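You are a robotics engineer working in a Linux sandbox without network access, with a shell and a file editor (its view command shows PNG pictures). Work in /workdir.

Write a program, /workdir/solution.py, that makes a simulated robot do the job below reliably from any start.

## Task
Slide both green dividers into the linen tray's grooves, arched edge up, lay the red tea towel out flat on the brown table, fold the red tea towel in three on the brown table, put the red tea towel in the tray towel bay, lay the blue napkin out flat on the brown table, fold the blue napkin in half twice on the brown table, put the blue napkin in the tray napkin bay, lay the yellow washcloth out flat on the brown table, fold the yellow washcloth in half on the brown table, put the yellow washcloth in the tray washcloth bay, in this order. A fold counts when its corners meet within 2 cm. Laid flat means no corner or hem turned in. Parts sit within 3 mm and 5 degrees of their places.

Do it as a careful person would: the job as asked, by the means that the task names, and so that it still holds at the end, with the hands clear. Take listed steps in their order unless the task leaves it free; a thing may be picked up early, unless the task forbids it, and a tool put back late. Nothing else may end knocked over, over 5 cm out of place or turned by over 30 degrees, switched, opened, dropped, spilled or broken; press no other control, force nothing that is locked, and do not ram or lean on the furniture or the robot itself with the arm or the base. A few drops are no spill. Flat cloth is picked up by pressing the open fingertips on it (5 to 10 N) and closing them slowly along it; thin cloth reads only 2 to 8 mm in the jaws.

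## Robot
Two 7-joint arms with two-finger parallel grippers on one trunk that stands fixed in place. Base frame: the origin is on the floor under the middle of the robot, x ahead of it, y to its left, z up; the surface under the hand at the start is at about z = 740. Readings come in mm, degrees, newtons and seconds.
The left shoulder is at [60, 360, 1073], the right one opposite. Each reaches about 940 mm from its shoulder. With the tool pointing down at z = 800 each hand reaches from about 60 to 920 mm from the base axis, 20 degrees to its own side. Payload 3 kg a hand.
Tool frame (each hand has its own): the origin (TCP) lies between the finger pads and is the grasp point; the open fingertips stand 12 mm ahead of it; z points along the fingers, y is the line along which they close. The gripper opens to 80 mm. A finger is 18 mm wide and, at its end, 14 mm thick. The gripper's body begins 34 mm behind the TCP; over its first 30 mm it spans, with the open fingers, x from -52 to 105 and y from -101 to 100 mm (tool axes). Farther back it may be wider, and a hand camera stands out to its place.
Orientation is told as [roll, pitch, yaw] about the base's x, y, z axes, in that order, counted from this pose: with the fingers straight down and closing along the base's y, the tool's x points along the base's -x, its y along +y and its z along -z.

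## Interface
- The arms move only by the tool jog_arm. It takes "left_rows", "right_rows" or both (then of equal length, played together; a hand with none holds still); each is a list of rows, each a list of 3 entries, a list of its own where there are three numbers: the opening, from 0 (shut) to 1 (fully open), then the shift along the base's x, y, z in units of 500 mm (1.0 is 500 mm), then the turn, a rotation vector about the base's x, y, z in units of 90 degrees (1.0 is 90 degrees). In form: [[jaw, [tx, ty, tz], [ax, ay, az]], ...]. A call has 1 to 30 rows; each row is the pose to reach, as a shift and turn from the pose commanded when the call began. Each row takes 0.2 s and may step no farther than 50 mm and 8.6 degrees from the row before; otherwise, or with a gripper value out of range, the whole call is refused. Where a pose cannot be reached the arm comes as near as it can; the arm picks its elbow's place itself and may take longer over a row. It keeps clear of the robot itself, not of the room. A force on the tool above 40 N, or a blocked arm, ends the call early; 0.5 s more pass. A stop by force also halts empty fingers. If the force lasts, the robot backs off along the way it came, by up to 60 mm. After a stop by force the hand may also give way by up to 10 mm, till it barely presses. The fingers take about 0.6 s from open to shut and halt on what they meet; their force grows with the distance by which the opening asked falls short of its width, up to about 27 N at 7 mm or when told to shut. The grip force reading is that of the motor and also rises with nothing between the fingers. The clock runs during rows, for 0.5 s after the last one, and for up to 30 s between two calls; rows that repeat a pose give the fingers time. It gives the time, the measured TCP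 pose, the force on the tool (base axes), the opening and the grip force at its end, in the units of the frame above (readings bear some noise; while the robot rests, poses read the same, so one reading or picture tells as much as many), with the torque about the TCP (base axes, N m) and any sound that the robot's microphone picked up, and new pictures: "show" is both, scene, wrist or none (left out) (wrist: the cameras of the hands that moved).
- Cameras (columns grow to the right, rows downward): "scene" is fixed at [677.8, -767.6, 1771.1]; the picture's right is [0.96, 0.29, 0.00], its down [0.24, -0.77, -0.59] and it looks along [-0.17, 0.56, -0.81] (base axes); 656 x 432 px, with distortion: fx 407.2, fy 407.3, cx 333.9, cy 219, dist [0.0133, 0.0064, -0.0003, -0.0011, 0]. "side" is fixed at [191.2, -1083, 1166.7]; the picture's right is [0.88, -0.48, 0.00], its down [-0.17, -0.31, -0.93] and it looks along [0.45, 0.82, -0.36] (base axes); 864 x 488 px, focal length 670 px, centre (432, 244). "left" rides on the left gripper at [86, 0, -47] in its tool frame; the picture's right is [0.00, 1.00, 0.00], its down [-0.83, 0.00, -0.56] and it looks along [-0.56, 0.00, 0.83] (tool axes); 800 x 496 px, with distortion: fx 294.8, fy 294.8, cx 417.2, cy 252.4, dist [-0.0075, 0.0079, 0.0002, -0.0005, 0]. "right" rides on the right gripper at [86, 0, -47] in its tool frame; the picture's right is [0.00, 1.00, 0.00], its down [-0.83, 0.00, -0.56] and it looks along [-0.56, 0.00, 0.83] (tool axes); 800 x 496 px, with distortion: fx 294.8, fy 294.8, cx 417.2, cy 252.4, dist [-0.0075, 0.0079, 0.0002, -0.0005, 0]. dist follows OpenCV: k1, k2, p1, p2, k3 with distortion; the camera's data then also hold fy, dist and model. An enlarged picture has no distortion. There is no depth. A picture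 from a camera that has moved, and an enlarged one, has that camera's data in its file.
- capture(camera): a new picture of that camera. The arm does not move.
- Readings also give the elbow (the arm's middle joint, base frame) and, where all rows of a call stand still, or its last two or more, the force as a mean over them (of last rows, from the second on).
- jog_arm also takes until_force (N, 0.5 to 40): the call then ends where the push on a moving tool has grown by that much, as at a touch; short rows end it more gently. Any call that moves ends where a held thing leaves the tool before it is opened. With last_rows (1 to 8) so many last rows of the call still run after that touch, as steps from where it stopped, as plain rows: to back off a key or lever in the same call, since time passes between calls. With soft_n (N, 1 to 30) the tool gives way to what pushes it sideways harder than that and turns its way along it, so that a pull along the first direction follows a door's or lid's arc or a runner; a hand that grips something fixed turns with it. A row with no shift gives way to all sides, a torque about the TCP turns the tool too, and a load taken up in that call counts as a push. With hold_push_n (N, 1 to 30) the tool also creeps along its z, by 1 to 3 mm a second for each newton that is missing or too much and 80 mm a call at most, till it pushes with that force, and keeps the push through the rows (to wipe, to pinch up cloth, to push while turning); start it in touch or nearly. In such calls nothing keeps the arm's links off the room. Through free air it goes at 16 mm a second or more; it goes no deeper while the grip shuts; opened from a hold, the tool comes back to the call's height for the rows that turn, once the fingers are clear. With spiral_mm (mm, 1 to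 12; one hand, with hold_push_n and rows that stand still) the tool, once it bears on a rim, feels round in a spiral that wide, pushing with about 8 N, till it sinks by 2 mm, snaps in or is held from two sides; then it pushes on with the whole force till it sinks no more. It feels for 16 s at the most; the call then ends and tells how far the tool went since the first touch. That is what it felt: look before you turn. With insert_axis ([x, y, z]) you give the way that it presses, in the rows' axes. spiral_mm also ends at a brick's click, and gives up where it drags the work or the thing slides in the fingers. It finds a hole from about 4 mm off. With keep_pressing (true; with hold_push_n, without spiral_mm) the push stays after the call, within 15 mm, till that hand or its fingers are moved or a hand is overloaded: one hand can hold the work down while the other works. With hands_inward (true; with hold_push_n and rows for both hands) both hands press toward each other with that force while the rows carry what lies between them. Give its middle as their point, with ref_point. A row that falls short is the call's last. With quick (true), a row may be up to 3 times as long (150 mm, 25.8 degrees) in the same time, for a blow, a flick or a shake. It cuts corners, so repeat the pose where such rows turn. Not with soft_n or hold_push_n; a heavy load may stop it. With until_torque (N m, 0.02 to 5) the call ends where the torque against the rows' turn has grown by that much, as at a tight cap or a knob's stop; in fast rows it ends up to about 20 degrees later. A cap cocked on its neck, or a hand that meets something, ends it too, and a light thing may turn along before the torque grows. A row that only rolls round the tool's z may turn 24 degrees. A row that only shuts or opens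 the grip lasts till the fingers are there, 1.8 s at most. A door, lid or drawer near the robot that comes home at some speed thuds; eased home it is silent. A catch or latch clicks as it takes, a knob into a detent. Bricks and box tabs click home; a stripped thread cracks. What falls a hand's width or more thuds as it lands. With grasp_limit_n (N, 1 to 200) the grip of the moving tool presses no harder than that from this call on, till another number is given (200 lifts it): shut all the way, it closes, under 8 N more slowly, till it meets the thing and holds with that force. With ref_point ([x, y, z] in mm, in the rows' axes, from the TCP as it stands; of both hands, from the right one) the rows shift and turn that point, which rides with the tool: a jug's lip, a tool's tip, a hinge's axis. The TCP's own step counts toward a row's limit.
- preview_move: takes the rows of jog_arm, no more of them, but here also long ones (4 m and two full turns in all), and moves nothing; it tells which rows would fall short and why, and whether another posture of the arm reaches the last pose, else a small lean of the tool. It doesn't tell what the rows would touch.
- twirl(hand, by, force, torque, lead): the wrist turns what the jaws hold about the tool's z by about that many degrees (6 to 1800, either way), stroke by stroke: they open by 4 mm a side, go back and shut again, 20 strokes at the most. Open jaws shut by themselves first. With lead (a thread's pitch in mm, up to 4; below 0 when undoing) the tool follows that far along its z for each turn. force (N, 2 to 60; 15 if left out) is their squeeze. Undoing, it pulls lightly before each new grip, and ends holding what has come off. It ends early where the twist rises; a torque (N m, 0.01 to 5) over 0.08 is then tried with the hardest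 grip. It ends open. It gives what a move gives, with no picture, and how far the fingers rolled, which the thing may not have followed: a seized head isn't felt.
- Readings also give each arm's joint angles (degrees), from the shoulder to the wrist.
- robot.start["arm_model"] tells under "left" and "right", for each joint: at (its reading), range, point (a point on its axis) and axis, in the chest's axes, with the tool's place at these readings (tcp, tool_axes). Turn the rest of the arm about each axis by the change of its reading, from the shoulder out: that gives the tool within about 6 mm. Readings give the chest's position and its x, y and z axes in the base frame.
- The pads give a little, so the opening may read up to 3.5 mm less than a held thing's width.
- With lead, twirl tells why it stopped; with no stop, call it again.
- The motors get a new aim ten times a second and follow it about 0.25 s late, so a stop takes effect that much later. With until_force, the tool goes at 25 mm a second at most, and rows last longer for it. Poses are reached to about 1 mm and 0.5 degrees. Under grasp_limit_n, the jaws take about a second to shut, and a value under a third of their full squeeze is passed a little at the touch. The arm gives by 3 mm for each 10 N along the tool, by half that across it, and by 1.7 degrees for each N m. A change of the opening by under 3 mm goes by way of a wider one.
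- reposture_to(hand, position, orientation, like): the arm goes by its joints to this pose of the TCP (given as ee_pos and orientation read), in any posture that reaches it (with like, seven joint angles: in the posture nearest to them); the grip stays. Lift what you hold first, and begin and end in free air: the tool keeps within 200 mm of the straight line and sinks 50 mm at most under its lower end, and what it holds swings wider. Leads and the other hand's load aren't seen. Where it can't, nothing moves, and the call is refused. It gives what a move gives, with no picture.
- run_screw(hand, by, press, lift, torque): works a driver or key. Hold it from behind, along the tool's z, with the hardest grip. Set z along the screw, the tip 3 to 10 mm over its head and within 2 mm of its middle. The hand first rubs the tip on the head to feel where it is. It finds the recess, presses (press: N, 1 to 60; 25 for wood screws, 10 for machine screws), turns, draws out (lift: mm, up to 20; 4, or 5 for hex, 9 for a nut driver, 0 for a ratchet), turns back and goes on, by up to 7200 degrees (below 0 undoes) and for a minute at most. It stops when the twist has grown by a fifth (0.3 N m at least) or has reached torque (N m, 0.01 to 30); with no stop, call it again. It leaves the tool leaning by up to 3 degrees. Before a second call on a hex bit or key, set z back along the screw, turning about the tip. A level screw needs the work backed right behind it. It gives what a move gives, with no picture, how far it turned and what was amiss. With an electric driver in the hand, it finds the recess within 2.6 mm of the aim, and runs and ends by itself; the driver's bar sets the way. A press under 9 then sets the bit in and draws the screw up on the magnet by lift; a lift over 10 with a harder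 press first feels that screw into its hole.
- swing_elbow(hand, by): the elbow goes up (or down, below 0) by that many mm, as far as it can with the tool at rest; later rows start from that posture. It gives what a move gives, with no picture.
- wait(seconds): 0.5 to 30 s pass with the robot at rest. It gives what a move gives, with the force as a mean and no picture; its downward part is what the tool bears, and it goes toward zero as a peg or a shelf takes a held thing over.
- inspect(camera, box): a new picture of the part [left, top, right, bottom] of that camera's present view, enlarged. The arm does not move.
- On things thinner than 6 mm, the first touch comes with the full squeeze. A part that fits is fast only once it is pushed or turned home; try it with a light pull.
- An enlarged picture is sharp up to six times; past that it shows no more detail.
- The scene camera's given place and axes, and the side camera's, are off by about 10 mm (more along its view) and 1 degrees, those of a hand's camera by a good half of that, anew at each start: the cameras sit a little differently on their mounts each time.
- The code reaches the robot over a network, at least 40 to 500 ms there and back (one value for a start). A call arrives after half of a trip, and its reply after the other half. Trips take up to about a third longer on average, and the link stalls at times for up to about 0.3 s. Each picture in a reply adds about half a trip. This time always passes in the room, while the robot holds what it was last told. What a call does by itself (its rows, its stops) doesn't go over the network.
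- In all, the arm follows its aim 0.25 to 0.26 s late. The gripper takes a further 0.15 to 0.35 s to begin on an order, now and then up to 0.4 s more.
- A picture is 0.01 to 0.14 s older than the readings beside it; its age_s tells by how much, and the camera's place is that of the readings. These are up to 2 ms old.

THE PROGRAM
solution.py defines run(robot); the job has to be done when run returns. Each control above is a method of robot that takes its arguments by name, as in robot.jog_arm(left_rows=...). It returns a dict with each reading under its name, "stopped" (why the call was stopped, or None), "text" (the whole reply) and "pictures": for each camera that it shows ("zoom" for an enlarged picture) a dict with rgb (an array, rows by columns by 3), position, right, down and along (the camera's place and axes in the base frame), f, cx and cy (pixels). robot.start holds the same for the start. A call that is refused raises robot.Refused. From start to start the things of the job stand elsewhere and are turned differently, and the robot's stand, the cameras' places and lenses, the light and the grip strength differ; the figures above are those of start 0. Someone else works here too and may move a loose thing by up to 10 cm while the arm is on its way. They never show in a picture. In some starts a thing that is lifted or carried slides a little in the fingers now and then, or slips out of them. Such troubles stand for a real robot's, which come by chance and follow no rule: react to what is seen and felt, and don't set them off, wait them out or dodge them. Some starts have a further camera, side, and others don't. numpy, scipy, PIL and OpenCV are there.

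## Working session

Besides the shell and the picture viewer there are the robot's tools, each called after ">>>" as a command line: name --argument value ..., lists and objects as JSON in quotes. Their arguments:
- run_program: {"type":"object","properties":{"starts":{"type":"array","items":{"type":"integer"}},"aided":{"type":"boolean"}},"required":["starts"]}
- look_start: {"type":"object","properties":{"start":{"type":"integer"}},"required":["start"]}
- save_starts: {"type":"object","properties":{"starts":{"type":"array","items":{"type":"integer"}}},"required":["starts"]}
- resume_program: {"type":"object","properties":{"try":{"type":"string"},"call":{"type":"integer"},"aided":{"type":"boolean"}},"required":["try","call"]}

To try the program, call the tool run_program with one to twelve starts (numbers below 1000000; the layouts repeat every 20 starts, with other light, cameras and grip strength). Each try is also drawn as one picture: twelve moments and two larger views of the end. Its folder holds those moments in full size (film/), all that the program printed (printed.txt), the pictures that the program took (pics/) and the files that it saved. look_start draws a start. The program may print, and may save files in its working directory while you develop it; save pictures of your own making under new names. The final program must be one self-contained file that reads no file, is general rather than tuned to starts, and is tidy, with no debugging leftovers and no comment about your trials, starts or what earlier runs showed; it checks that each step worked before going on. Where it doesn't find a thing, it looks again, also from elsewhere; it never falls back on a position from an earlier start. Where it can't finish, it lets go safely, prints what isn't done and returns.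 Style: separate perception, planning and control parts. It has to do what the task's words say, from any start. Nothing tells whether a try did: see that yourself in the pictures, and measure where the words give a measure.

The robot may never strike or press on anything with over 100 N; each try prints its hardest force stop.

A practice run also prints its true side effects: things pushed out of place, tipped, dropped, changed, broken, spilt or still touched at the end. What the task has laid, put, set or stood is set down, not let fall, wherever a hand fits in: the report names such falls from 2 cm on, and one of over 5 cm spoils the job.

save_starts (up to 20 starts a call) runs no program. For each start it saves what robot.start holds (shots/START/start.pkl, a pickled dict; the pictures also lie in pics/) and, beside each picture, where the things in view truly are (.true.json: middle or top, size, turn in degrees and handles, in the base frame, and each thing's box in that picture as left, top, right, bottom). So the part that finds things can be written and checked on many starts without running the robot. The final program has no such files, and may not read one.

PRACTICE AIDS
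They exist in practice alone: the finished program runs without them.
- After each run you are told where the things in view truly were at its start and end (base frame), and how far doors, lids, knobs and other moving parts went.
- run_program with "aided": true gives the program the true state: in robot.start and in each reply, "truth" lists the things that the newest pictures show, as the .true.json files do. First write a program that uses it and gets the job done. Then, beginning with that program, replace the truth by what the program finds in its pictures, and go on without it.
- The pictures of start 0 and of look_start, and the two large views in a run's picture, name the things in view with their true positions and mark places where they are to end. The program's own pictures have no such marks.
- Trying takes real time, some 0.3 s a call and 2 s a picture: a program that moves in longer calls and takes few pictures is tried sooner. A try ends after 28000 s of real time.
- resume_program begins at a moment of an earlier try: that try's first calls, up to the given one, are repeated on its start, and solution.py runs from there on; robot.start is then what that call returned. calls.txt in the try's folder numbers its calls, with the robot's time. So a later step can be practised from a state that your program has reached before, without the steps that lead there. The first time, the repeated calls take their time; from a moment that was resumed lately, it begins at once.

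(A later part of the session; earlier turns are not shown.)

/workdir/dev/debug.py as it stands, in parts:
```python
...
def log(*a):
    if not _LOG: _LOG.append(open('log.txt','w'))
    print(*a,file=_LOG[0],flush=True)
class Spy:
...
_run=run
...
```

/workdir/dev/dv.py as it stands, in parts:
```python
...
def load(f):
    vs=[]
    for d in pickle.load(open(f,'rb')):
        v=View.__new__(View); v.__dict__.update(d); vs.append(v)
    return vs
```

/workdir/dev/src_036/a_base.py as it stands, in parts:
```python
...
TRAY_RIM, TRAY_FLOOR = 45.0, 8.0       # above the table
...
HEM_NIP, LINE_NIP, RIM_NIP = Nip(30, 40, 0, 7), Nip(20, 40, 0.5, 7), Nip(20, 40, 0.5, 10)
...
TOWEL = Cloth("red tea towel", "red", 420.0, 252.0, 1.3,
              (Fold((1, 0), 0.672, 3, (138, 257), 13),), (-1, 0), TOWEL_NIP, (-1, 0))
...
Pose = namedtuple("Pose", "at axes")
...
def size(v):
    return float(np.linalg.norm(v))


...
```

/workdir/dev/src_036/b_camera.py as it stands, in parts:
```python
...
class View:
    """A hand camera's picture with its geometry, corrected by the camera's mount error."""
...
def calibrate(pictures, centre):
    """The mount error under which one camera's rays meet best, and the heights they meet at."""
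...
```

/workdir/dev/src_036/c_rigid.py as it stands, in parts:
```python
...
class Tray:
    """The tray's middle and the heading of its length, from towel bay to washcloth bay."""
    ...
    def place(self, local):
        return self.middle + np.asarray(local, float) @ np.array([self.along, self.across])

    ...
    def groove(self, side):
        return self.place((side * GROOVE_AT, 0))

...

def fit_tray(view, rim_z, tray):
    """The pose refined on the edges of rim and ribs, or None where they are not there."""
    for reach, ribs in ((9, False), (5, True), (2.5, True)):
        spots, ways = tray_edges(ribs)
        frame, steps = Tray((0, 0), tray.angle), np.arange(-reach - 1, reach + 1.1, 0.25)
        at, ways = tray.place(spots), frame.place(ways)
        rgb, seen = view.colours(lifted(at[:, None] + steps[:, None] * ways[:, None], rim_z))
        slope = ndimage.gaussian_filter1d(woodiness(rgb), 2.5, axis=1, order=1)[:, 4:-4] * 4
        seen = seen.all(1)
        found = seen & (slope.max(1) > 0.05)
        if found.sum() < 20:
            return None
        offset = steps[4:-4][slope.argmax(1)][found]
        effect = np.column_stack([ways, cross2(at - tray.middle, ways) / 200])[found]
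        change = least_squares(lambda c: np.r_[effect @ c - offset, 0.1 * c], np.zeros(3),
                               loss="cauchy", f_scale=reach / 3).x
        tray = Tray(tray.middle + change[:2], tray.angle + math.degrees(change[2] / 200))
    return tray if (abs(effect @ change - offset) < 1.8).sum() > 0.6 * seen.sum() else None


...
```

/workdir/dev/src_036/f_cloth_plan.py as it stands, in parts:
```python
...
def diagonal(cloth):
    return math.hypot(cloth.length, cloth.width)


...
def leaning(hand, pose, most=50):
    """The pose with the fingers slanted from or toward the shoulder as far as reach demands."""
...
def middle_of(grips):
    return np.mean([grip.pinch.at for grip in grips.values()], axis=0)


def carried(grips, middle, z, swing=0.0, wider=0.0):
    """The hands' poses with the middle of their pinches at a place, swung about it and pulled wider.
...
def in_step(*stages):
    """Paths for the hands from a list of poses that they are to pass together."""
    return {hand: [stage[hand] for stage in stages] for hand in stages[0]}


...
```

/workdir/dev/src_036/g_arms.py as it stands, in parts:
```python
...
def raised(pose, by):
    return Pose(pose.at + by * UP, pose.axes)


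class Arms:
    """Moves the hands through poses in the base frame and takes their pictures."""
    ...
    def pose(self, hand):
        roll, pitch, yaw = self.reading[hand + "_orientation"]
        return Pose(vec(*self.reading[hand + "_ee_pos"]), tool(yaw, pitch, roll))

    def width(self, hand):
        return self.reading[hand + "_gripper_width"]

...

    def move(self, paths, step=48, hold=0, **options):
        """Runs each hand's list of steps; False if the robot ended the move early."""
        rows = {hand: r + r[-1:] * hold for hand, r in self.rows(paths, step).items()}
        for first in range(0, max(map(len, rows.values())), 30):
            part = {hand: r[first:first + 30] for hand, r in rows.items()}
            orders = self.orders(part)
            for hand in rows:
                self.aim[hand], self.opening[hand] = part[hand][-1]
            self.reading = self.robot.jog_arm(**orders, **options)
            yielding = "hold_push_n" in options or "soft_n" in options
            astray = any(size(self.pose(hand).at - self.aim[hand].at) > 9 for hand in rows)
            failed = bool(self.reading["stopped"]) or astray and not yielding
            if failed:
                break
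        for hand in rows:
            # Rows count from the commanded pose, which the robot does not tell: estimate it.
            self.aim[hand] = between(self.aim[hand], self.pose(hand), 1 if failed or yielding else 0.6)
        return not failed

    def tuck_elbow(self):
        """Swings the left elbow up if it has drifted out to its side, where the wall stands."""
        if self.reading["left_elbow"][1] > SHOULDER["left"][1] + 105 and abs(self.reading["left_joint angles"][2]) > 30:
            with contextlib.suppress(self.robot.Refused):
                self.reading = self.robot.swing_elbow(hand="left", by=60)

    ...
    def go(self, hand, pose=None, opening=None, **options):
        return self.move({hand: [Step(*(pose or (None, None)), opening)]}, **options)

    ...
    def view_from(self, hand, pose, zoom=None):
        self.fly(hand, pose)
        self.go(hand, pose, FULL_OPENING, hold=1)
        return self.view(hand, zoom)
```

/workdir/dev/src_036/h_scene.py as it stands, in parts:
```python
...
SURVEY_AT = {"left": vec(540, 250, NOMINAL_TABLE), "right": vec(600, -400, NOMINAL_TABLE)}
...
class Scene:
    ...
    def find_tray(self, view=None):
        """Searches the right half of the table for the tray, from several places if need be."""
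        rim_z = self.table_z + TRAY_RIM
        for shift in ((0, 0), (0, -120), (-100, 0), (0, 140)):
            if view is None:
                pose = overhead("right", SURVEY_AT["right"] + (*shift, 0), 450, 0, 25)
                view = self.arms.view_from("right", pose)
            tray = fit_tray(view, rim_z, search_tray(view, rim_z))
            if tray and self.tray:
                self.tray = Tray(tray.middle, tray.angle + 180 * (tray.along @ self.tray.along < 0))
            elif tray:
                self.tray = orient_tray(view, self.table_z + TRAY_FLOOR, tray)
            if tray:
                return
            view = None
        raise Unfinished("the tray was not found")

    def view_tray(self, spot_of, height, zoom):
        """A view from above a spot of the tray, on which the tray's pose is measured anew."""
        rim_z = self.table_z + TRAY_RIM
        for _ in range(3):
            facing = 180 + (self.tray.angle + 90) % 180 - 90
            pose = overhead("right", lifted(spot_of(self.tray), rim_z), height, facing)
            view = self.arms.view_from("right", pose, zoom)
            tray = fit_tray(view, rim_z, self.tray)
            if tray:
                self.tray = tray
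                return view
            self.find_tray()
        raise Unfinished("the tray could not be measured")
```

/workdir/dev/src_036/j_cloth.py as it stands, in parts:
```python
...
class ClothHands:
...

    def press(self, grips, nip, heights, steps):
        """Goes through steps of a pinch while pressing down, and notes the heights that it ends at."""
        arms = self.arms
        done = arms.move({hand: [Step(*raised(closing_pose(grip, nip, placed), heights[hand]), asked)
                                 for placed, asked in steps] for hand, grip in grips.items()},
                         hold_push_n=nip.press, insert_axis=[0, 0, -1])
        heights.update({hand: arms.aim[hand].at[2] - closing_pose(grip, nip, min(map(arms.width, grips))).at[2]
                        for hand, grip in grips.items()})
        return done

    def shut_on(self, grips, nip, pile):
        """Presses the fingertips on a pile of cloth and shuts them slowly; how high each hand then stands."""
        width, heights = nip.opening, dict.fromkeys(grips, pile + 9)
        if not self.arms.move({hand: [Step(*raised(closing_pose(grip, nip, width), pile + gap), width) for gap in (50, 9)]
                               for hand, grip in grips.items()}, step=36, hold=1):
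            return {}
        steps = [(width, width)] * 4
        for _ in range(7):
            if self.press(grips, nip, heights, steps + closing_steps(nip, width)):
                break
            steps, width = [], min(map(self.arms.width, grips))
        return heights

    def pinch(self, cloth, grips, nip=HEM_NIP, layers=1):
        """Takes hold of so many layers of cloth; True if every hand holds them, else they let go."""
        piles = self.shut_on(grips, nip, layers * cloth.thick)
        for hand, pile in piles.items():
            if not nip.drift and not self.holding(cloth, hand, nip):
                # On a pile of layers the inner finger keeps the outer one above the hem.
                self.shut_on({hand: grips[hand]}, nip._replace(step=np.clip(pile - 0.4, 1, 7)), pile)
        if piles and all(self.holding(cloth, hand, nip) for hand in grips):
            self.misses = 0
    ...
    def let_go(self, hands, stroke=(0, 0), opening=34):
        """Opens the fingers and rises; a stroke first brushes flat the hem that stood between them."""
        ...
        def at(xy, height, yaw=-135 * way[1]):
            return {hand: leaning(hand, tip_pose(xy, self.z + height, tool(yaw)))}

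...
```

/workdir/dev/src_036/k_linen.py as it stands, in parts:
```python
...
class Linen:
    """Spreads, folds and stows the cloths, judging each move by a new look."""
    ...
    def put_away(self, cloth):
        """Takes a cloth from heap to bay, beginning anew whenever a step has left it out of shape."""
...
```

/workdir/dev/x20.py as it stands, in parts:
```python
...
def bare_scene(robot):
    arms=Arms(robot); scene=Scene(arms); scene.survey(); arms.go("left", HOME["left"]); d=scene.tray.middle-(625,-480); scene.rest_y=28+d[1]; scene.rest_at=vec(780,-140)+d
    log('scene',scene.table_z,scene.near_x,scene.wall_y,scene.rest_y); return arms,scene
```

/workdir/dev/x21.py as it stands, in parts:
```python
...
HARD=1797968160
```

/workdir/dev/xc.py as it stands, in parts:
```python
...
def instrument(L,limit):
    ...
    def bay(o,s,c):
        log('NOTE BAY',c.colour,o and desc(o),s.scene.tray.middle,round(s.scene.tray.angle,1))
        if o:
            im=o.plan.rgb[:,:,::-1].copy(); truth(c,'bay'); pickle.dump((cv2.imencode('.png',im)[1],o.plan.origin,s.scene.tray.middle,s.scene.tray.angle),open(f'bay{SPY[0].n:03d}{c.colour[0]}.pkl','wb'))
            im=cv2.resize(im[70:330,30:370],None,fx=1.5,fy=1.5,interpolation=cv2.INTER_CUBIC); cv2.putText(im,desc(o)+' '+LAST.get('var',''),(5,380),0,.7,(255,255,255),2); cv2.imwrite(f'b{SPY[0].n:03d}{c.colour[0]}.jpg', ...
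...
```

View /workdir/v/a.png

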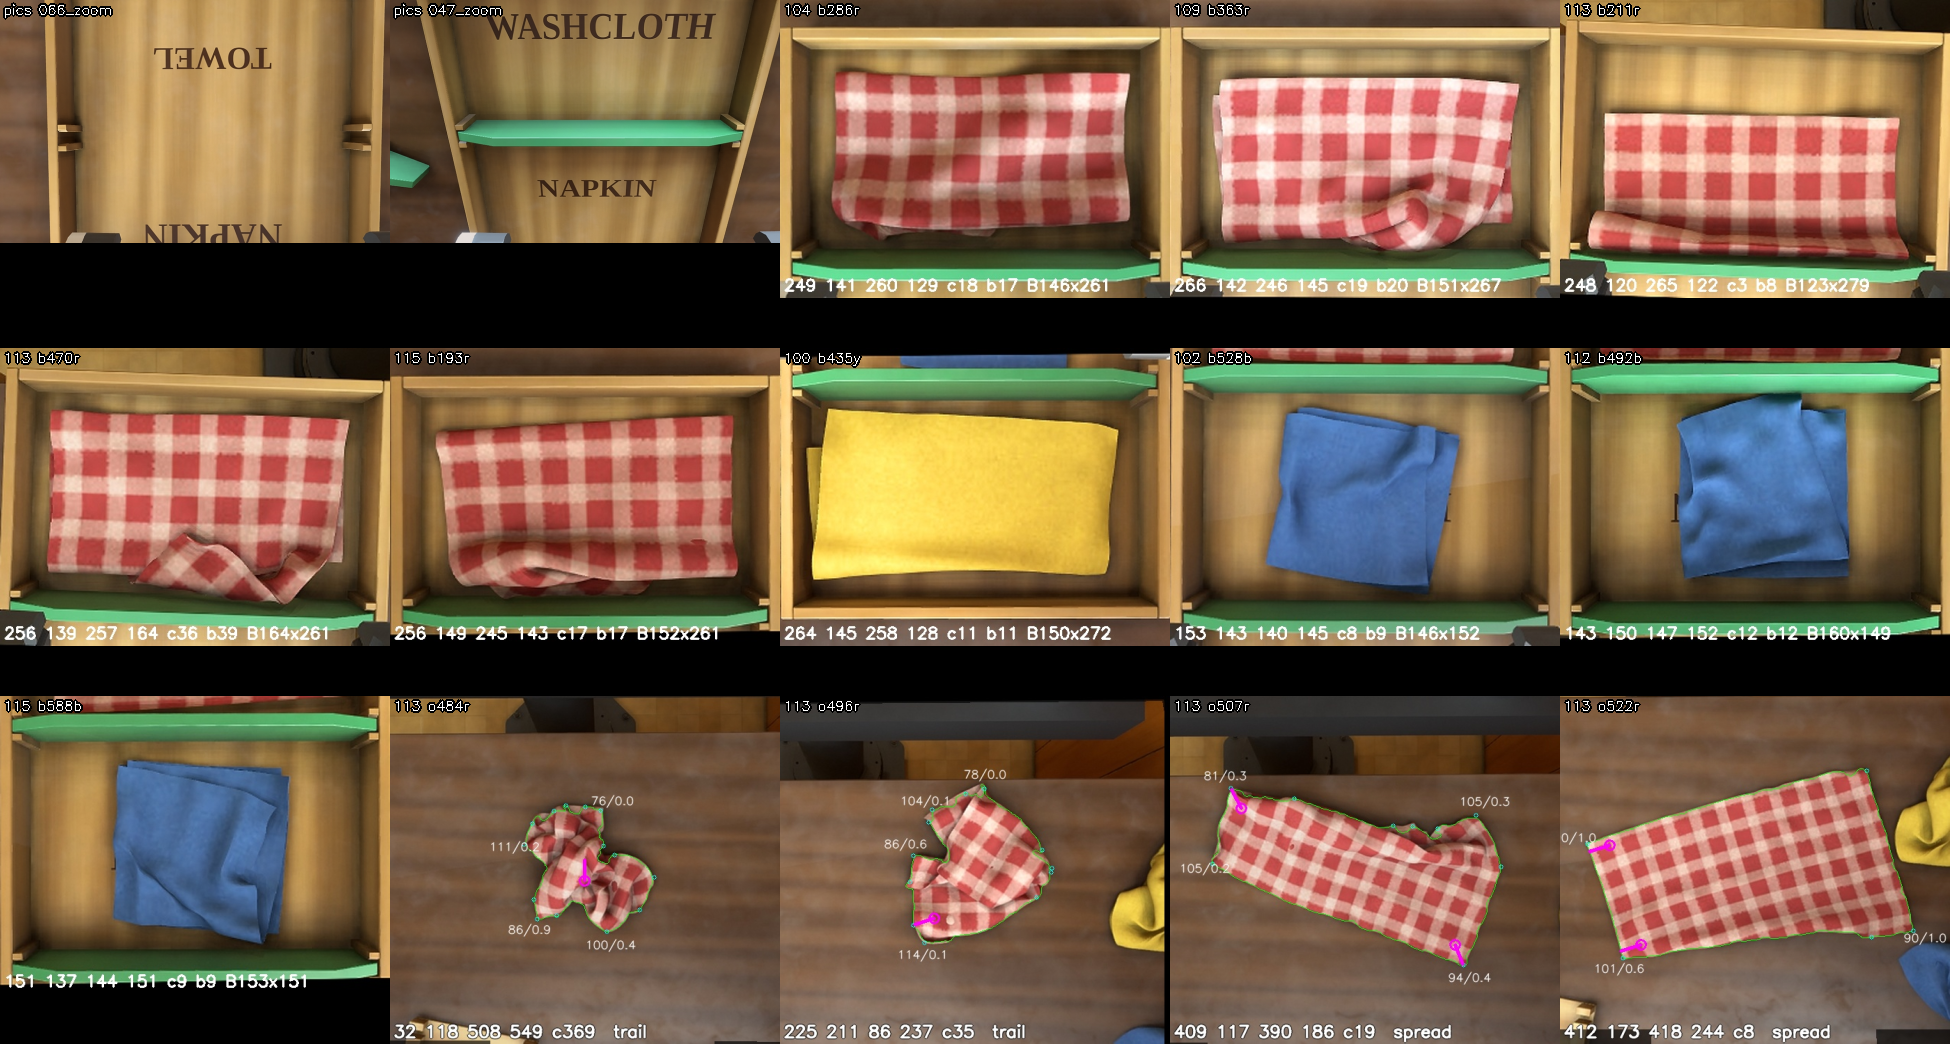

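```bash
cd /workdir; R=runs/036_start; S='s/ F\[[^]]*\] w/ w/g; s/ r:.*//; s/ hand posi orie like//'; grep -E '^\[(52[3-8]|530)\]' ${R}113/log.txt | sed "$S"; grep -E '^\[(59[5-9]|60[0-2])\]' ${R}102/log.txt | sed "$S"; grep -E '^\[(19[3-9]|20[0-3])\]' ${R}113/log.txt | sed 's/ J\[[^]]*\]//g; s/ E\[[^]]*\]//g' | cut -c1-270; grep TRAY ${R}113/log.txt | paste -sd' ' | sed 's/array//g; s/np.float64//g; s/  */ /g'; grep -E 'lay_in' ${R}104/log.txt | head -7 | sed 's/ J\[[^]]*\]//g; s/ E\[[^]]*\]//g' | cut -c1-230; python3 - <<'E'
import re,glob
for f in sorted(glob.glob('runs/036*/log.txt')):
    prev=None
    for l in open(f):
        m=re.search(r'^(\S+ \S+).*?l:\[([^\]]*)\]\[([^\]]*)\] F\[([^\]]*)\].*?J\[([^\]]*)\] E\[(-?\d+),(-?\d+),(-?\d+)\]',l)
        if m:
            if prev and (int(m[7])>480>=int(prev[7]) or 'tuck' in m[1]): print(f[14:17],m[1],'from',prev[2],prev[5],prev[7],'to',m[2],m[5],m[7])
            prev=m
E
grep -n "def upright_posture" -A28 src/e_plan.py; cat ${R}118/pics/066_zoom.json | tr -d ' \n' | cut -c1-500; grep -n "^class View" -A22 src/b_camera.py
```

```text
[523] fly<<genexpr> t=1471.0  l:[649.0,90.2,882.6][0.0,0.0,-162.7] w80.1 g0.0 J[23,30,2,105,-1,45,-137] E[274,268,1302]
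[524] fly<<genexpr> t=1474.0  l:[648.9,90.4,882.6][0.0,0.0,-162.7] w80.1 g0.1 J[23,30,2,105,-1,45,-137] E[272,268,1306]
[525] preview_move can_move<can_spread
[526] shut_on<pinch t=1477.8  l:[612.9,59.5,764.7][0.2,-0.1,-162.7] w40.1 g0.1 J[-22,64,56,102,-67,54,-98] E[368,410,1168]
[527] press<shut_on t=1485.7 hold inse  l:[607.8,76.0,754.3][0.0,-0.1,-162.8] w2.4 g23.6 J[-23,63,54,104,-67,52,-98] E[366,414,1172]
[528] carry<spread t=1490.4  l:[400.9,268.6,1180.1][-0.1,0.3,-89.9] w2.4 g22.8 J[-108,53,141,136,-30,90,-44] E[46,578,1313]
[530] tuck_elbow<carry t=1493.3 hand by  l:[400.7,272.4,1181.0][0.0,0.2,-89.9] w2.4 g22.9 J[-134,42,157,137,-15,83,-60] E[-28,492,1359]
[595] inspect view_of<look
[596] fly<<genexpr> t=1449.4  l:[666.7,42.3,882.5][-0.1,0.0,-176.5] w80.1 g0.1 J[27,36,1,95,-1,49,-148] E[287,242,1283]
[597] fly<<genexpr> t=1453.0  l:[666.7,42.3,882.7][-0.1,0.0,-176.5] w80.1 g0.2 J[27,36,1,95,-1,49,-148] E[287,242,1283]
[598] preview_move can_move<can_spread
[599] shut_on<pinch t=1455.0  l:[625.6,19.3,764.8][-0.2,0.2,-176.5] w40.3 g0.3 J[31,45,0,99,-1,35,-145] E[303,214,1237]
[600] press<shut_on t=1466.1 hold inse  l:[622.4,36.6,754.0][0.3,0.3,-176.9] w1.1 g1.8 J[28,45,1,102,-2,32,-146] E[308,228,1238]
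[601] carry<spread t=1470.0  l:[399.6,285.8,1047.6][0.1,-0.7,-89.7] w0.4 g0.0 J[24,-36,-12,156,-8,60,-71] E[-43,426,1377]
[602] carry<spread t=1474.7 STOP in row 2 (left hand): the arm was blocked; the commanded pose is now the measured one l:[400.3,292.0,1040.5][-0.2,0.7,-89.4] w0.4 g0.2 J[52,-43,-38,155,-28,65,-54] E[-3,526,1348]
[193] fly<<genexpr> t=483.1 hand posi orie like  l:[495.2,351.8,883.4][-0.1,-0.1,-88.7] F[0.2 0.1 0.2] w79.3 g0.1 r:[500.5,22.6,883.1][0.0,0.0,91.2] F[ 0.1  0.7 -0.2] w79.7 g0.0
[194] shut_on<pinch t=485.1  l:[470.4,306.5,764.6][3.0,0.1,-89.0] F[ 0.2  0.  -0.3] w41.5 g0.1 r:[477.9,67.8,765.1][-3.0,-0.2,91.0] F[-0.3  0.2 -0.2] w41.7 g0.0
[195] press<shut_on t=498.9 hold inse  l:[492.1,307.1,754.6][5.5,-0.3,-89.0] F[-2.2 -0.8 12.3] w4.2 g13.9 r:[497.5,70.4,754.8][-5.5,-0.3,91.4] F[-2.3  0.7 10.8] w3.6 g23.0
[196] carry<lay_in t=501.8  l:[558.0,311.4,962.4][-0.5,0.2,-88.5] F[-0.5 -2.2 -0.1] w3.6 g23.1 r:[560.7,65.8,956.9][0.6,0.2,91.0] F[-0.3  3.6 -0.9] w3.2 g22.9
[197] carry<lay_in t=507.5  l:[503.0,-307.5,962.7][2.1,-2.9,-89.9] F[-0.3 -1.  -0.6] w3.6 g23.3 r:[503.4,-552.2,963.2][0.0,0.3,89.9] F[-0.1  0.9 -0.3] w3.2 g23.4
[198] carry<lay_in t=511.6  l:[355.1,-307.6,775.7][-0.1,-0.2,-89.9] F[ 0.1 -0.4  0. ] w3.6 g22.5 r:[355.0,-549.7,776.6][1.8,-1.1,90.1] F[-0.2 -0.1 -0.1] w3.2 g23.4
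[199] back_off<lay_in t=514.2  l:[335.3,-307.2,776.0][-0.1,-0.2,-89.8] F[-0.1 -0.3  0.3] w40.4 g0.1 r:[336.3,-550.6,776.6][1.8,-1.1,90.1] F[-0.1  0.2  0.1] w40.0 g0.0
[200] back_off<lay_in t=516.1  l:[326.5,-307.1,824.4][-0.1,-0.1,-89.9] F[ 0.3 -0.4 -0.2] w20.4 g0.0 r:[327.1,-550.0,826.3][1.8,-1.2,90.1] F[-0.9 -0.5 -0.3] w20.1 g0.0
[201] back_off<lay_in t=517.3  l:[326.1,-305.6,903.5][-0.1,-0.1,-89.9] F[ 0.6 -0.4 -1.3] w56.4 g0.1 r:[326.4,-549.2,904.1][1.8,-1.2,90.1] F[ 0.8  0.1 -0.4] w56.1 g0.1
[202] fly<clear_for t=520.8 hand posi orie like  l:[329.4,469.5,1119.8][0.1,0.0,-89.9] F[-0.3 -0.9 -0.3] w56.4 g0.1 r:[326.9,-549.4,904.5][1.8,-1.2,90.1] F[0.8 0.1 0. ] w56.1 g0.0
[203] fly<view_tray t=524.1 hand posi orie like  l:[329.6,469.6,1119.9][0.1,0.1,-89.9] F[-0.3 -0.7  0.6] w56.4 g0.1 r:[422.1,-428.3,999.7][0.2,32.1,0.1] F[ 0.9  0.  -0.3] w56.1 g0.1
 TRAY (([ 531.5, -429. ]), (0.03)) TRAY None TRAY (([ 574.2, -429.2]), (0.02)) TRAY (([ 575.1, -427.8]), (0.08)) TRAY (([ 575., -428.]), (0.06)) TRAY (([ 575.2, -429.9]), (0.14)) TRAY (([ 575. , -427.9]), (0.1)) TRAY (([ 576.5, -428. ]), (0.11)) TRAY None TRAY (([ 542.1, -430.7]), (-2.06)) TRAY (([ 544.2, -430.5]), (-1.81)) TRAY (([ 544.2, -430.7]), (-1.83)) TRAY (([ 543.9, -430.1]), (-1.84)) TRAY (([ 544.2, -430.5]), (-1.81)) TRAY (([ 543.9, -430.4]), (-1.86))
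[277] carry<lay_in t=742.4  l:[566.4,316.3,966.3][-0.2,0.1,-90.2] F[ 0.2 -2.7 -0.3] w3.4 g27.3 r:[566.4,67.2,964.0][0.7,0.4,89.6] F[-0.8  3.5 -0.5] w9.8 g23.0
[278] carry<lay_in t=748.0  l:[501.3,-306.7,968.7][2.0,-3.2,-90.0] F[-0.1 -2.6 -1.1] w3.4 g26.6 r:[502.4,-554.6,967.8][0.0,0.2,90.0] F[-0.7  1.1  0. ] w9.8 g23.5
[279] carry<lay_in t=752.1  l:[349.9,-305.8,772.1][-0.2,-0.1,-89.8] F[-0.4 -0.8  0.4] w3.4 g27.6 r:[351.3,-553.5,773.0][3.3,-2.0,90.0] F[0.  1.1 0.1] w3.2 g4.2
[280] back_off<lay_in t=755.3  l:[333.7,-305.5,772.2][-0.2,-0.1,-89.7] F[0.4 0.2 0.8] w35.6 g0.0 r:[334.8,-552.3,772.7][3.7,-2.2,90.0] F[ 0.  -0.3 -0.3] w36.2 g0.1
[281] back_off<lay_in t=757.3  l:[325.2,-305.7,819.8][-0.2,-0.1,-89.8] F[-0.2 -0.8 -0.1] w19.9 g0.0 r:[327.1,-551.8,821.7][3.3,-2.0,90.1] F[-0.3 -0.4  0.4] w20.0 g0.0
[282] back_off<lay_in t=758.8  l:[326.6,-304.6,900.6][-0.2,-0.1,-89.7] F[-0.5  0.2  0.3] w55.7 g0.1 r:[326.2,-551.7,901.3][3.7,-2.2,90.0] F[-0.5 -0.3 -0.1] w56.1 g0.1
102 [602] carry<spread from 399.6,285.8,1047.6 24,-36,-12,156,-8,60,-71 426 to 400.3,292.0,1040.5 52,-43,-38,155,-28,65,-54 526
102 [606] tuck_elbow<fly from 399.9,291.7,1166.2 53,-46,-30,139,-22,84,-56 532 to 399.9,291.4,1165.8 26,-40,-11,140,-8,79,-70 436
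111 [269] carry<spread from 557.0,32.2,754.4 -30,82,71,108,-87,69,-102 452 to 557.3,171.6,832.9 -52,66,76,125,-77,65,-63 548
111 [274] tuck_elbow<fly from 558.0,169.9,882.7 -56,69,84,124,-76,73,-64 557 to 558.3,169.4,882.8 -54,56,79,125,-66,63,-67 532
111 [276] tuck_elbow<fly from 558.4,169.7,882.6 -54,56,79,125,-66,63,-67 532 to 558.3,169.7,882.7 -48,42,70,127,-53,51,-73 480
112 [360] carry<spread from 453.1,283.3,755.3 -12,23,16,152,-19,8,-98 378 to 451.4,281.1,755.3 -54,39,50,146,-71,28,-62 519
112 [365] tuck_elbow<fly from 448.8,278.1,951.9 -103,35,111,151,-40,52,-81 531 to 448.7,277.5,953.6 -130,19,140,154,-14,43,-101 427
112 [573] carry<spread from 357.7,178.7,755.6 27,18,6,155,56,17,-155 272 to 400.7,285.2,1050.2 48,-41,-33,154,-24,64,-116 507
112 [575] tuck_elbow<carry from 400.2,303.7,1050.9 46,-43,-34,154,-25,65,-119 508 to 400.0,303.4,1051.9 19,-36,-9,155,-6,61,-135 410
113 [528] carry<spread from 607.8,76.0,754.3 -23,63,54,104,-67,52,-98 414 to 400.9,268.6,1180.1 -108,53,141,136,-30,90,-44 578
113 [530] tuck_elbow<carry from 400.6,272.7,1181.1 -108,54,141,136,-31,91,-44 581 to 400.7,272.4,1181.0 -134,42,157,137,-15,83,-60 492
113 [536] tuck_elbow<fly from 299.1,272.8,1302.1 -117,56,160,125,-17,108,-43 567 to 299.4,272.4,1301.8 -124,54,163,126,-14,106,-48 544
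113 [538] tuck_elbow<fly from 299.5,272.5,1301.8 -124,54,163,126,-14,106,-48 544 to 299.5,272.5,1301.7 -124,54,163,126,-14,106,-48 544
115 [349] carry<spread from 592.9,10.6,756.5 -22,78,67,99,-81,66,-97 414 to 520.7,172.6,1023.7 -66,55,102,128,-55,77,-42 556
115 [354] tuck_elbow<fly from 520.6,168.8,1150.8 -66,52,114,116,-46,91,-46 537 to 521.2,168.2,1150.9 -78,34,115,118,-32,80,-57 492
115 [356] tuck_elbow<fly from 520.9,168.7,1150.9 -78,35,115,118,-32,80,-56 493 to 520.9,168.7,1150.9 -102,18,130,119,-14,73,-70 418
58:def upright_posture(model, chest, hand, pose):
59-    """The joint angles that give this tool pose with the elbow straight up."""
60-    def miss(free):
61-        at, axes = vec(*model["tcp"]), np.transpose(model["tool_axes"])
62-        changes = np.insert(free, 2, 0) - model["at"]
63-        for point, axis, change in reversed(list(zip(model["point"], model["axis"], changes))):
64-            rotation = turn(axis, change)
65-            at, axes = point + rotation @ (at - point), rotation @ axes
66-        return np.r_[chest + at - pose.at, 200 * Rotation.from_matrix(axes @ pose.axes.T).as_rotvec()]
67-
68-    bearing = heading(pose.at - SHOULDER[hand]) * model["axis"][0][2]
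69-    guess = vec(bearing, 0, 110, 0, 70, -45 + twist(hand, pose) * model["axis"][6][2])
70-    return np.insert(least_squares(miss, guess).x, 2, 0)
71-
72-
73-def flipped(pose):
74-    """The same grasp with the two fingers changing places."""
75-    return Pose(pose.at, pose.axes * (-1, -1, 1))
76-
77-
78-def viewpoint(target, height, yaw, pitch):
79-    """The tool pose whose camera looks at a target from this height above it."""
80-    axes = tool(yaw, pitch)
81-    along = axes @ CAMERA_ALONG
82-    return Pose(target + along * height / along[2] - axes @ CAMERA_AT, axes)
83-
84-
85-def overhead(hand, target, height, yaw, pitch=32):
86-    """A viewpoint within reach, with the picture's rows level with yaw or its opposite."""
{"position":[517.7,-482.3,1044.6],"right":[-0.0032,1.0,-0.0017],"down":[0.9993,0.0033,0.0382],"along":[0.0382,-0.0016,-0.9993],"f":554.0,"cx":400.8,"cy":292.6,"age_s":0.023}
6:class View:
7-    """A hand camera's picture with its geometry, corrected by the camera's mount error."""
8-
9-    def __init__(self, picture, mount=np.zeros(6)):
10-        self.rgb = picture["rgb"]
11-        u, _, vt = np.linalg.svd(
12-            np.column_stack([picture["right"], picture["down"], picture["along"]]))
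13-        self.at = np.array(picture["position"], float) + u @ vt @ mount[:3]
14-        self.axes = u @ vt @ Rotation.from_rotvec(mount[3:]).as_matrix()
15-        self.matrix = np.array([[picture["f"], 0, picture["cx"]],
16-                                [0, picture.get("fy", picture["f"]), picture["cy"]],
17-                                [0, 0, 1]], float)
18-        self.dist = np.array(picture.get("dist", np.zeros(5)), float)
19-
20-    def slopes(self, points):
21-        """Where points lie on the image plane at unit distance."""
22-        local = (np.asarray(points, float) - self.at) @ self.axes
23-        return local[..., :2] / np.maximum(local[..., 2:], 1e-3)
24-
25-    def slopes_of_pixels(self, pixels):
26-        pixels = np.asarray(pixels, float).reshape(-1, 1, 2)
27-        return cv2.undistortPoints(pixels, self.matrix, self.dist).reshape(-1, 2)
28-
```

```bash
cd /workdir; python3 - <<'E'
def sub(f,a,b):
    s=open(f).read(); assert s.count(a)==1,(f,a,s.count(a)); open(f,'w').write(s.replace(a,b))
sub('src/c_rigid.py','''def fit_tray(view, rim_z, tray):
    """The pose refined on the edges of rim and ribs, or None where they are not there."""''','''def fit_tray(view, rim_z, tray, share=0.6):
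    """The pose refined on the edges of rim and ribs, or None if less than this share of them shows."""''')
sub('src/c_rigid.py','> 0.6 * seen.sum() else None','> share * seen.sum() else None')
sub('src/h_scene.py','''        rim_z = self.table_z + TRAY_RIM
        for _ in range(3):''','''        rim_z, unmoved = self.table_z + TRAY_RIM, False
        for _ in range(4):''')
sub('src/h_scene.py','''            tray = fit_tray(view, rim_z, self.tray)
            if tray:
                self.tray = tray
                return view
            self.find_tray()
''','''            # A shaded rim may not stand out; fewer edges do once a wide view has confirmed the place.
            tray, before = fit_tray(view, rim_z, self.tray, 0.3 if unmoved else 0.6), self.tray
            if tray:
                self.tray = tray
                return view
            self.find_tray()
            unmoved = size(self.tray.middle - before.middle) < 4
''')
sub('src/j_cloth.py','''        arms = self.arms

        def held():
            return [arms.width(hand) > 0.7 for hand in grips]

        arms.tuck_elbow()
        if all(held()) and arms.move(in_step(*stages), **options) and all(held()):
            return True
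        self.places[cloth] = np.mean([arms.aim[hand].at[:2] for hand in grips], axis=0)
        if any(held()):
            start, high = middle_of(grips), self.z + 0.65 * diagonal(cloth)
            above = {hand: leaning(hand, raised(arms.aim[hand], max(high - arms.aim[hand].at[2], 0))) for hand in grips}
            arms.move(in_step(above, carried(grips, start, high), carried(grips, start, self.z + 30)), step=40)
            self.places[cloth] = start
        self.let_go(grips)
        return False
''','''        arms = self.arms
        arms.tuck_elbow()
        if all(map(self.laden, grips)) and arms.move(in_step(*stages), **options) and all(map(self.laden, grips)):
            return True
        self.places[cloth] = np.mean([arms.aim[hand].at[:2] for hand in grips], axis=0)
        if any(map(self.laden, grips)):
            self.put_back(cloth, grips)
        self.let_go(grips)
        return False

    def put_back(self, cloth, grips):
        """Lowers held cloth onto the table: clear of the edge if it hangs over the free part, else where it lay."""
        arms, poses = self.arms, {hand: self.arms.aim[hand] for hand in grips}
        middle, height = self.places[cloth], min(pose.at[2] for pose in poses.values()) - self.z
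        if middle[1] > self.scene.rest_y:
            ahead = np.clip(self.scene.near_x + 190 - middle[0], 0, 1.5 * height)
            stages = [{hand: leaning(hand, Pose(pose.at + (ahead, 0, -depth), pose.axes)) for hand, pose in poses.items()}
                      for depth in (0, max(height - 50, 0))]
            self.places[cloth] = middle + (ahead, 0)
        else:
            start, high = middle_of(grips), 0.65 * diagonal(cloth)
            stages = [{hand: leaning(hand, raised(pose, max(high - height, 0))) for hand, pose in poses.items()},
                      carried(grips, start, self.z + high), carried(grips, start, self.z + 30)]
            self.places[cloth] = start
        if not arms.move(in_step(*stages), step=40) and all(map(self.laden, grips)) and len(grips) == 2:
            # The left arm has the wall beside it: when blocked, it leaves the cloth to the right one.
            arms.go("left", opening=34)
            arms.move({"right": in_step(*stages)["right"]}, step=40)
''')
sub('src/j_cloth.py','''    def press(self, grips, nip, heights, steps):''','''    def laden(self, hand):
        return self.arms.width(hand) > 0.7

    def press(self, grips, nip, heights, steps):''')
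sub('src/j_cloth.py','''            return {}
        steps = [(width, width)] * 4
''','''            return {}
        if nip is HEM_NIP and len(grips) == 2 and self.arms.elbow_crowded():
            return {}
        steps = [(width, width)] * 4
''')
sub('src/g_arms.py','''    def tuck_elbow(self):''','''    def elbow_crowded(self):
        """True if the left elbow has given way so far that a lift would swing it out to the wall."""
        return self.reading["left_joint angles"][1] > 0 and self.reading["left_joint angles"][2] > 45

    def tuck_elbow(self):''')
import re,glob
for f in sorted(glob.glob('runs/03[4-6]*/log.txt')):
    L=open(f).read().split('\n')
    for i,l in enumerate(L):
        m=re.search(r'^(\S+ shut_on\S+).*?l:\[([^\]]*)\]\[([^\]]*)\] F\[([^\]]*)\].*?J\[([^\]]*)\] E.* r:\[([^\]]*)\]',l)
        if m and int(m[5].split(',')[2])>22:
            n=next((x for x in L[i:i+9] if 'carry' in x),''); k=re.search(r'J\[[^\]]*\] E\[[^\]]*\]',n)
            print(f[5:17],m[1],m[2],m[3],m[5],'r',m[6],'->',n[5:20],'STOP' in n,k and k[0])
for f in sorted(glob.glob('runs/036*/log.txt')):
    L=open(f).read().split('\n')
    for i,l in enumerate(L):
        if 'PINCH make_stow True' in l:
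            b=next((x for x in L[i:] if 'NOTE BAY' in x),'')
            if 'yellow' not in b: print(f[14:17],l[24:],[re.findall(r' w([\d.]+)',x) for x in L[i:i+5] if 'carry' in x],'z',re.findall(r':\[[^,]*,[^,]*,([^\]]*)\]',L[i-1]),b[9:42])
E
cat src/*.py > /tmp/s.py; python3 - <<'E'
exec(open('/tmp/s.py').read())
import json,glob
def P(f):
    p=json.load(open(f[:-3]+'json')); p['rgb']=cv2.imread(f)[:,:,::-1].copy(); return p
D='/workdir/runs/036_start118/pics/'
fs=sorted(glob.glob(D+'*right.png')); fs=[f for f in fs if int(f[-13:-10])<20][-5:]
m,_=calibrate([P(f) for f in fs],SURVEY_AT['right'])
for n in ('051','058','066'):
    for sh in (.6,.5,.4,.3):
        t=fit_tray(View(P(D+n+'_zoom.png'),m),785,Tray((625.2,-481),0.2),sh)
        if t: print(n,sh,t.middle,t.angle,t.groove(-1)); break
E
```

```text
036_start111 [267] shut_on<pinch 556.9,15.2,764.5 -0.1,0.1,-178.4 -28,82,72,107,-87,71,-101 r 392.8,9.2,761.5 ->  carry<spread t True J[-52,66,76,125,-77,65,-63] E[305,548,1184]
036_start112 [136] shut_on<pinch 588.2,-24.7,764.3 0.2,0.1,-174.9 7,51,32,99,-38,41,-116 r 386.6,-35.9,764.2 ->  carry<spread t False J[-12,-39,26,135,17,82,-82] E[-71,294,1364]
036_start113 [410] shut_on<pinch 584.1,47.2,760.7 0.0,0.1,176.2 -8,50,40,108,-50,40,-122 r 375.9,54.6,764.5 ->  carry<spread t False J[-32,-48,31,138,23,86,-104] E[-74,226,1341]
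036_start113 [526] shut_on<pinch 612.9,59.5,764.7 0.2,-0.1,-162.7 -22,64,56,102,-67,54,-98 r 469.1,11.0,764.5 ->  carry<spread t False J[-108,53,141,136,-30,90,-44] E[46,578,1313]
036_start115 [346] shut_on<pinch 595.8,-8.2,763.1 0.0,0.0,-169.6 -20,79,68,96,-81,68,-97 r 438.5,-30.3,763.4 ->  carry<spread t True J[-66,55,102,128,-55,77,-42] E[234,556,1270]
100 [3.6, 4.0] [['3.6', '3.8'], ['3.6', '3.8'], ['3.6', '3.8']] z ['754.6', '755.0'] red 244 133 260 138 c4 b5 B138x26
100 [4.0] [['3.8'], ['3.8']] z ['754.1'] blue 148 148 141 148 c4 b4 B150x1
102 [3.9, 3.9] [['3.6', '3.8'], ['3.6', '3.8'], ['3.6', '3.8']] z ['755.0', '755.1'] red 253 130 255 133 c2 b8 B135x26
102 [10.4] [['6.6'], ['6.9']] z ['754.2'] blue 153 143 140 145 c8 b9 B146x1
102 [3.6] [['3.1'], ['3.4']] z ['753.8'] blue 151 142 144 148 c6 b8 B149x1
103 [3.6, 3.8] [['3.6', '3.8'], ['3.6', '3.7'], ['3.6', '3.7']] z ['755.2', '754.8'] red 252 134 257 133 c1 b4 B136x26
103 [2.9] [['2.8'], ['2.8']] z ['753.9'] blue 144 144 146 147 c5 b4 B148x1
104 [3.6, 11.0] [['3.4', '9.8'], ['3.4', '9.8'], ['3.4', '3.2']] z ['755.1', '754.9'] red 249 141 260 129 c18 b17 B146x
106 [4.0, 4.1] [['4.0', '3.6'], ['3.9', '3.6'], ['3.9', '3.6']] z ['754.8', '754.7'] red 253 129 258 135 c5 b7 B135x26
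106 [4.5] [['3.7'], ['3.3']] z ['754.0'] blue 151 141 143 148 c8 b9 B148x1
109 [3.8, 4.3] [['3.0', '3.7'], ['3.0', '3.7'], ['3.0', '3.7']] z ['755.0', '754.9'] red 266 142 246 145 c19 b20 B151x
109 [3.1, 3.1] [['2.8', '3.0'], ['2.8', '3.0'], ['2.8', '3.0']] z ['754.5', '755.0'] red 253 132 258 142 c3 b6 B143x26
111 [3.3, 7.0] [['3.4', '3.0'], ['3.3', '3.0'], ['3.3', '3.0']] z ['754.7', '754.8'] red 255 144 259 132 c3 b4 B144x26
111 [3.0] [['3.3'], ['3.1'], ['34.0'], ['34.0']] z ['754.0'] blue None [ 624.5 -479.6] 0.4
112 [3.9, 4.0] [['3.4', '4.0'], ['3.4', '4.0'], ['3.4', '4.0']] z ['755.0', '755.0'] red 253 131 263 136 c5 b4 B136x26
112 [3.2] [['2.9'], ['2.9']] z ['753.8'] blue 143 150 147 152 c12 b12 B160
112 [6.1] [['2.6'], ['2.6']] z ['753.9'] blue 147 142 143 147 c7 b7 B147x1
113 [4.2, 3.6] [['3.6', '3.2'], ['3.6', '3.2'], ['3.6', '3.2']] z ['754.6', '754.8'] red 248 120 265 122 c3 b8 B123x27
113 [4.7, 7.2] [['3.5', '4.5'], ['3.5', '4.5'], ['3.5', '4.5']] z ['755.0', '754.8'] red 256 139 257 164 c36 b39 B164x
115 [4.4, 10.1] [['2.7', '9.4'], ['2.7', '9.4'], ['2.7', '9.4']] z ['755.6', '755.0'] red 256 149 245 143 c17 b17 B152x
115 [5.0, 3.4] [['3.9', '3.3'], ['3.9', '3.3'], ['3.9', '3.3']] z ['755.1', '755.0'] red 253 133 264 132 c4 b4 B137x26
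115 [5.2] [['4.3'], ['4.4']] z ['754.0'] blue 151 137 144 151 c9 b9 B153x1
116 [4.1, 3.7] [['3.9', '3.5'], ['3.9', '3.4'], ['3.9', '3.4']] z ['755.0', '754.7'] red 256 135 258 135 c2 b4 B138x26
116 [10.2] [['3.4'], ['3.6']] z ['753.9'] blue 145 142 150 153 c11 b11 B153
```

```bash
cd /workdir; python3 - <<'E'
s=open('/tmp/s.py').read().replace("        if found.sum() < 20:\n            return None\n        offset = steps","        print('   ',reach,seen.sum(),found.sum(),np.sort(slope.max(1)[seen]).round(2)[::3])\n        if found.sum() < 33*share:\n            return None\n        offset = steps")
exec(s)
import json,glob
def P(f):
    p=json.load(open(f[:-3]+'json')); p['rgb']=cv2.imread(f)[:,:,::-1].copy(); return p
D='/workdir/runs/036_start118/pics/'
fs=sorted(glob.glob(D+'*right.png')); fs=[f for f in fs if int(f[-13:-10])<20][-5:]
m,_=calibrate([P(f) for f in fs],SURVEY_AT['right'])
for n in ('051','058','066'):
    t=fit_tray(View(P(D+n+'_zoom.png'),m),785,Tray((625.2,-481),0.2),0.3)
    if t: print(n,t.middle,t.angle,t.groove(-1))
E
grep -A7 "PINCH make_stow True \[3.0\]" runs/036_start111/log.txt | cut -c1-300; grep -h "STOP.*blocked" runs/036*/log.txt | cut -c1-150
```

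```text
    9 14 14 [0.39 0.42 0.47 0.49 0.51]
    5 34 34 [0.36 0.39 0.41 0.45 0.47 0.49 0.51 0.53 0.55 0.66 0.77 0.79]
    2.5 42 42 [0.35 0.37 0.42 0.44 0.46 0.46 0.48 0.49 0.51 0.52 0.55 0.57 0.66 0.8 ]
051 [ 624.62660891 -481.35978432] -0.04142841895319163 [ 526.62663453 -481.28892422]
    9 14 14 [0.39 0.41 0.46 0.48 0.5 ]
    5 42 42 [0.37 0.39 0.41 0.43 0.45 0.46 0.47 0.48 0.49 0.5  0.52 0.56 0.7  0.8 ]
    2.5 43 43 [0.37 0.39 0.41 0.43 0.45 0.46 0.47 0.47 0.49 0.51 0.52 0.55 0.68 0.79
 0.81]
058 [ 624.71716875 -481.1803279 ] -0.06696460047302585 [ 526.71723568 -481.06579016]
    9 14 14 [0.4  0.42 0.46 0.49 0.53]
    5 38 38 [0.34 0.4  0.41 0.44 0.46 0.47 0.48 0.49 0.51 0.54 0.67 0.69 0.79]
    2.5 43 43 [0.33 0.39 0.41 0.43 0.44 0.47 0.47 0.48 0.49 0.5  0.53 0.54 0.67 0.78
 0.8 ]
066 [ 624.50334304 -481.30527867] -0.059353888734824216 [ 526.50339563 -481.20375845]
   PINCH make_stow True [3.0]
[497] carry<lay_in t=1431.2  r:[617.7,-276.8,805.4][0.1,0.0,0.3] F[-0.5  0.6 -0.9] w3.3 g35.1 J[29,30,-19,123,20,30,-6] E[269,-274,1306]
[498] carry<lay_in t=1436.4  r:[564.8,153.0,784.7][-0.3,0.1,91.3] F[-0.6  0.   0.8] w3.1 g34.9 J[47,52,-2,82,2,45,-47] E[266,-144,1200]
[499] let_go<carry t=1437.8  r:[564.8,152.7,784.5][0.3,0.3,91.3] F[0.5 0.4 1. ] w34.0 g0.1 J[47,52,-2,82,2,46,-47] E[265,-144,1202]
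[500] let_go<carry t=1439.0  r:[564.8,153.1,809.6][0.2,0.3,91.3] F[ 0.1  0.2 -0.6] w34.0 g0.1 J[47,50,-2,83,2,48,-47] E[265,-149,1219]
[501] let_go<carry t=1440.2  r:[564.0,152.3,910.3][0.1,0.0,91.8] F[-0.2  0.3 -0.3] w55.8 g0.2 J[48,40,-3,84,2,56,-48] E[241,-166,1264]
[502] fly<view_tray t=1442.7 hand posi orie like  l:[330.3,469.4,1120.0][0.1,0.1,-89.7] F[0.  0.1 0.2] w79.9 g0.0 J[-23,-50,1,154,1,76,-113] E[-112,282,1339] r:[661.1,-480.8,999.2][0.1,32.0,0.5] F[-0.3 -1.4 -0.4] w55.8 g0.1 J[-9,37,0,73,-5,102,-10] E[315,-403,1273]
[503] view_tray<look_in_bay t=1443.7  r:[662.4,-478.1,1000.1][0.1,32.0,0.4] F[-0.1  0.7 -0.4] w79.9 g0.0 J[-9,37,0,72,-5,102,-9] E[314,-402,1276]
[602] carry<spread t=1474.7 STOP in row 2 (left hand): the arm was blocked; the commanded pose is now the measured one l:[400.3,292.0,1040.5][-0.2,0.7
[269] carry<spread t=748.4 STOP in row 9 (left hand): the arm was blocked (forearm on something outside); the commanded pose l:[557.3,171.6,832.9][0.1
[270] carry<spread t=749.5 STOP in row 1 (left hand): the arm was blocked; the commanded pose is now the measured one l:[557.1,171.6,832.6][0.0,-0.1,-
[273] let_go<carry t=753.2 STOP in row 3 (left hand): the arm was blocked; the commanded pose is now the measured one l:[558.0,169.9,882.7][0.1,-0.1,-
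[360] carry<spread t=1016.5 STOP in row 1 (left hand): the arm was blocked (forearm on something outside); the commanded pose l:[451.4,281.1,755.3][0.
[361] carry<spread t=1018.3 STOP in row 7 (left hand): the arm was blocked (forearm on something outside); the commanded pose l:[450.4,281.2,920.4][0.
[363] let_go<carry t=1021.8 STOP in row 3 (left hand): the arm was blocked; the commanded pose is now the measured one l:[448.7,278.0,928.4][-0.1,-3.1
[364] let_go<carry t=1022.8 STOP in row 3 (left hand): the arm was blocked (forearm on something outside); the commanded pose l:[448.8,278.1,951.9][-0
[531] carry<spread t=1495.0 STOP in row 5 (left hand): the arm was blocked (forearm on something outside); the commanded pose l:[298.8,270.4,1176.7][0
[532] carry<spread t=1497.0 STOP in row 2 (left hand): the arm was blocked; the commanded pose is now the measured one l:[300.3,272.2,1176.5][0.1,0.0,
[334] carry<spread t=930.9 STOP in row 2 (left hand): the arm was blocked (arm near the other arm); the commanded pose is no l:[582.8,20.6,755.1][0.1,
[349] carry<spread t=982.7 STOP in row 14 (left hand): the arm was blocked; the commanded pose is now the measured one l:[520.7,172.6,1023.7][0.2,-0.2
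[350] carry<spread t=984.2 STOP in row 1 (left hand): the arm was blocked; the commanded pose is now the measured one l:[519.3,168.8,1027.1][0.3,0.5,-
[351] let_go<carry t=984.9 STOP in row 1 (left hand): the arm was blocked (forearm on something outside); the commanded pose l:[519.6,168.9,1025.7][0.
```

```bash
cd /workdir; cp dev/src_036/c_rigid.py dev/src_036/h_scene.py src/; python3 - <<'E'
def sub(f,a,b):
    s=open(f).read(); assert s.count(a)==1,(f,a,s.count(a)); open(f,'w').write(s.replace(a,b))
sub('src/c_rigid.py','''        if found.sum() < 20:
            return None
        offset = steps''','''        if found.sum() < (20 if ribs else 10):
            return None
        offset = steps''')
sub('src/h_scene.py','''        for _ in range(3):
            facing''','''        for widening in (1, 1.1, 1.25):
            facing''')
sub('src/h_scene.py','view_from("right", pose, zoom)','view_from("right", pose, zoom * widening)')
sub('src/g_arms.py','''    def move(self, paths, step=48, hold=0, **options):
        """Runs each hand's list of steps; False if the robot ended the move early."""''','''    def move(self, paths, step=48, hold=0, within=9, **options):
        """Runs each hand's list of steps; False if the move was ended early or a hand fell short."""''')
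sub('src/g_arms.py','self.aim[hand].at) > 9 for hand in rows','self.aim[hand].at) > within for hand in rows')
sub('src/j_cloth.py','''        arms = self.arms
        arms.tuck_elbow()
        if all(map(self.laden, grips)) and arms.move(in_step(*stages), **options) and all(map(self.laden, grips)):
            return True''','''        arms = self.arms
        arms.tuck_elbow()
        if (all(map(self.laden, grips)) and arms.move(in_step(*stages), within=16, **options)
                and all(map(self.laden, grips))):
            return True''')
E
grep -n "ZOOM *[,=]" src/i_dividers.py | head -2; cat src/*.py > dev/final.py
cat > dev/x22.py <<'E'
class Cut(BaseException): pass
def EXP(robot,key):
    if not robot.start.get('truth'): return _run(robot)
    t0=time.monotonic(); ga=Spy.__getattr__
    def guarded(s,name):
        if time.monotonic()>t0+540 or 0<time.time()-HARD<3000: raise Cut()
        return ga(s,name)
    Spy.__getattr__=guarded
    try:
        if key in (18,13,7): return _run(robot)
        mv=Arms.move; n=[0]
        def move(s,paths,**k):
            if k.get('step')==32 and not n[0]:
                n[0]=1; mv(s,{h:p[:1+key%2] for h,p in paths.items()},**k); log('NOTE forced put-back')
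                if key==4: s.go('left',opening=34); s.go('left',raised(s.aim['left'],70)); s.go('left',opening=0)
                return False
            return mv(s,paths,**k)
        Arms.move=move
        arms,scene=bare_scene(robot); Linen(arms,scene,t0+9999).put_away(TOWEL)
    except Cut: print('short check ended by its time guard')
E
echo "HARD=$(date -d '20:11' +%s)" >> dev/x22.py
dev/build.sh dev/xc.py dev/x21.py; cd /tmp; sed 's/^EXP(SPY/_m=Arms.move; _c=[0]\ndef mm(s,p,**k):\n    r=_m(s,p,**k)\n    if "within" in k: _c[0]+=1; return _c[0] not in (4,11,14,23)\n    return r\nArms.move=mm\nEXP(SPY/' d8.py > d9.py; python3 d9.py | tail -5; grep -c put_back log.txt; tail -1 log.txt; cd /workdir; dev/build.sh dev/xc.py dev/x22.py; head -1 runs/036_start100/log.txt; date -d 17:46 +%s
```

```text
9:    HEIGHT, ZOOM = 260, 0.72
617
  0
4
NOTE end real=5 []
start 1797961818.4148092 19098.179436739
1797961560
```

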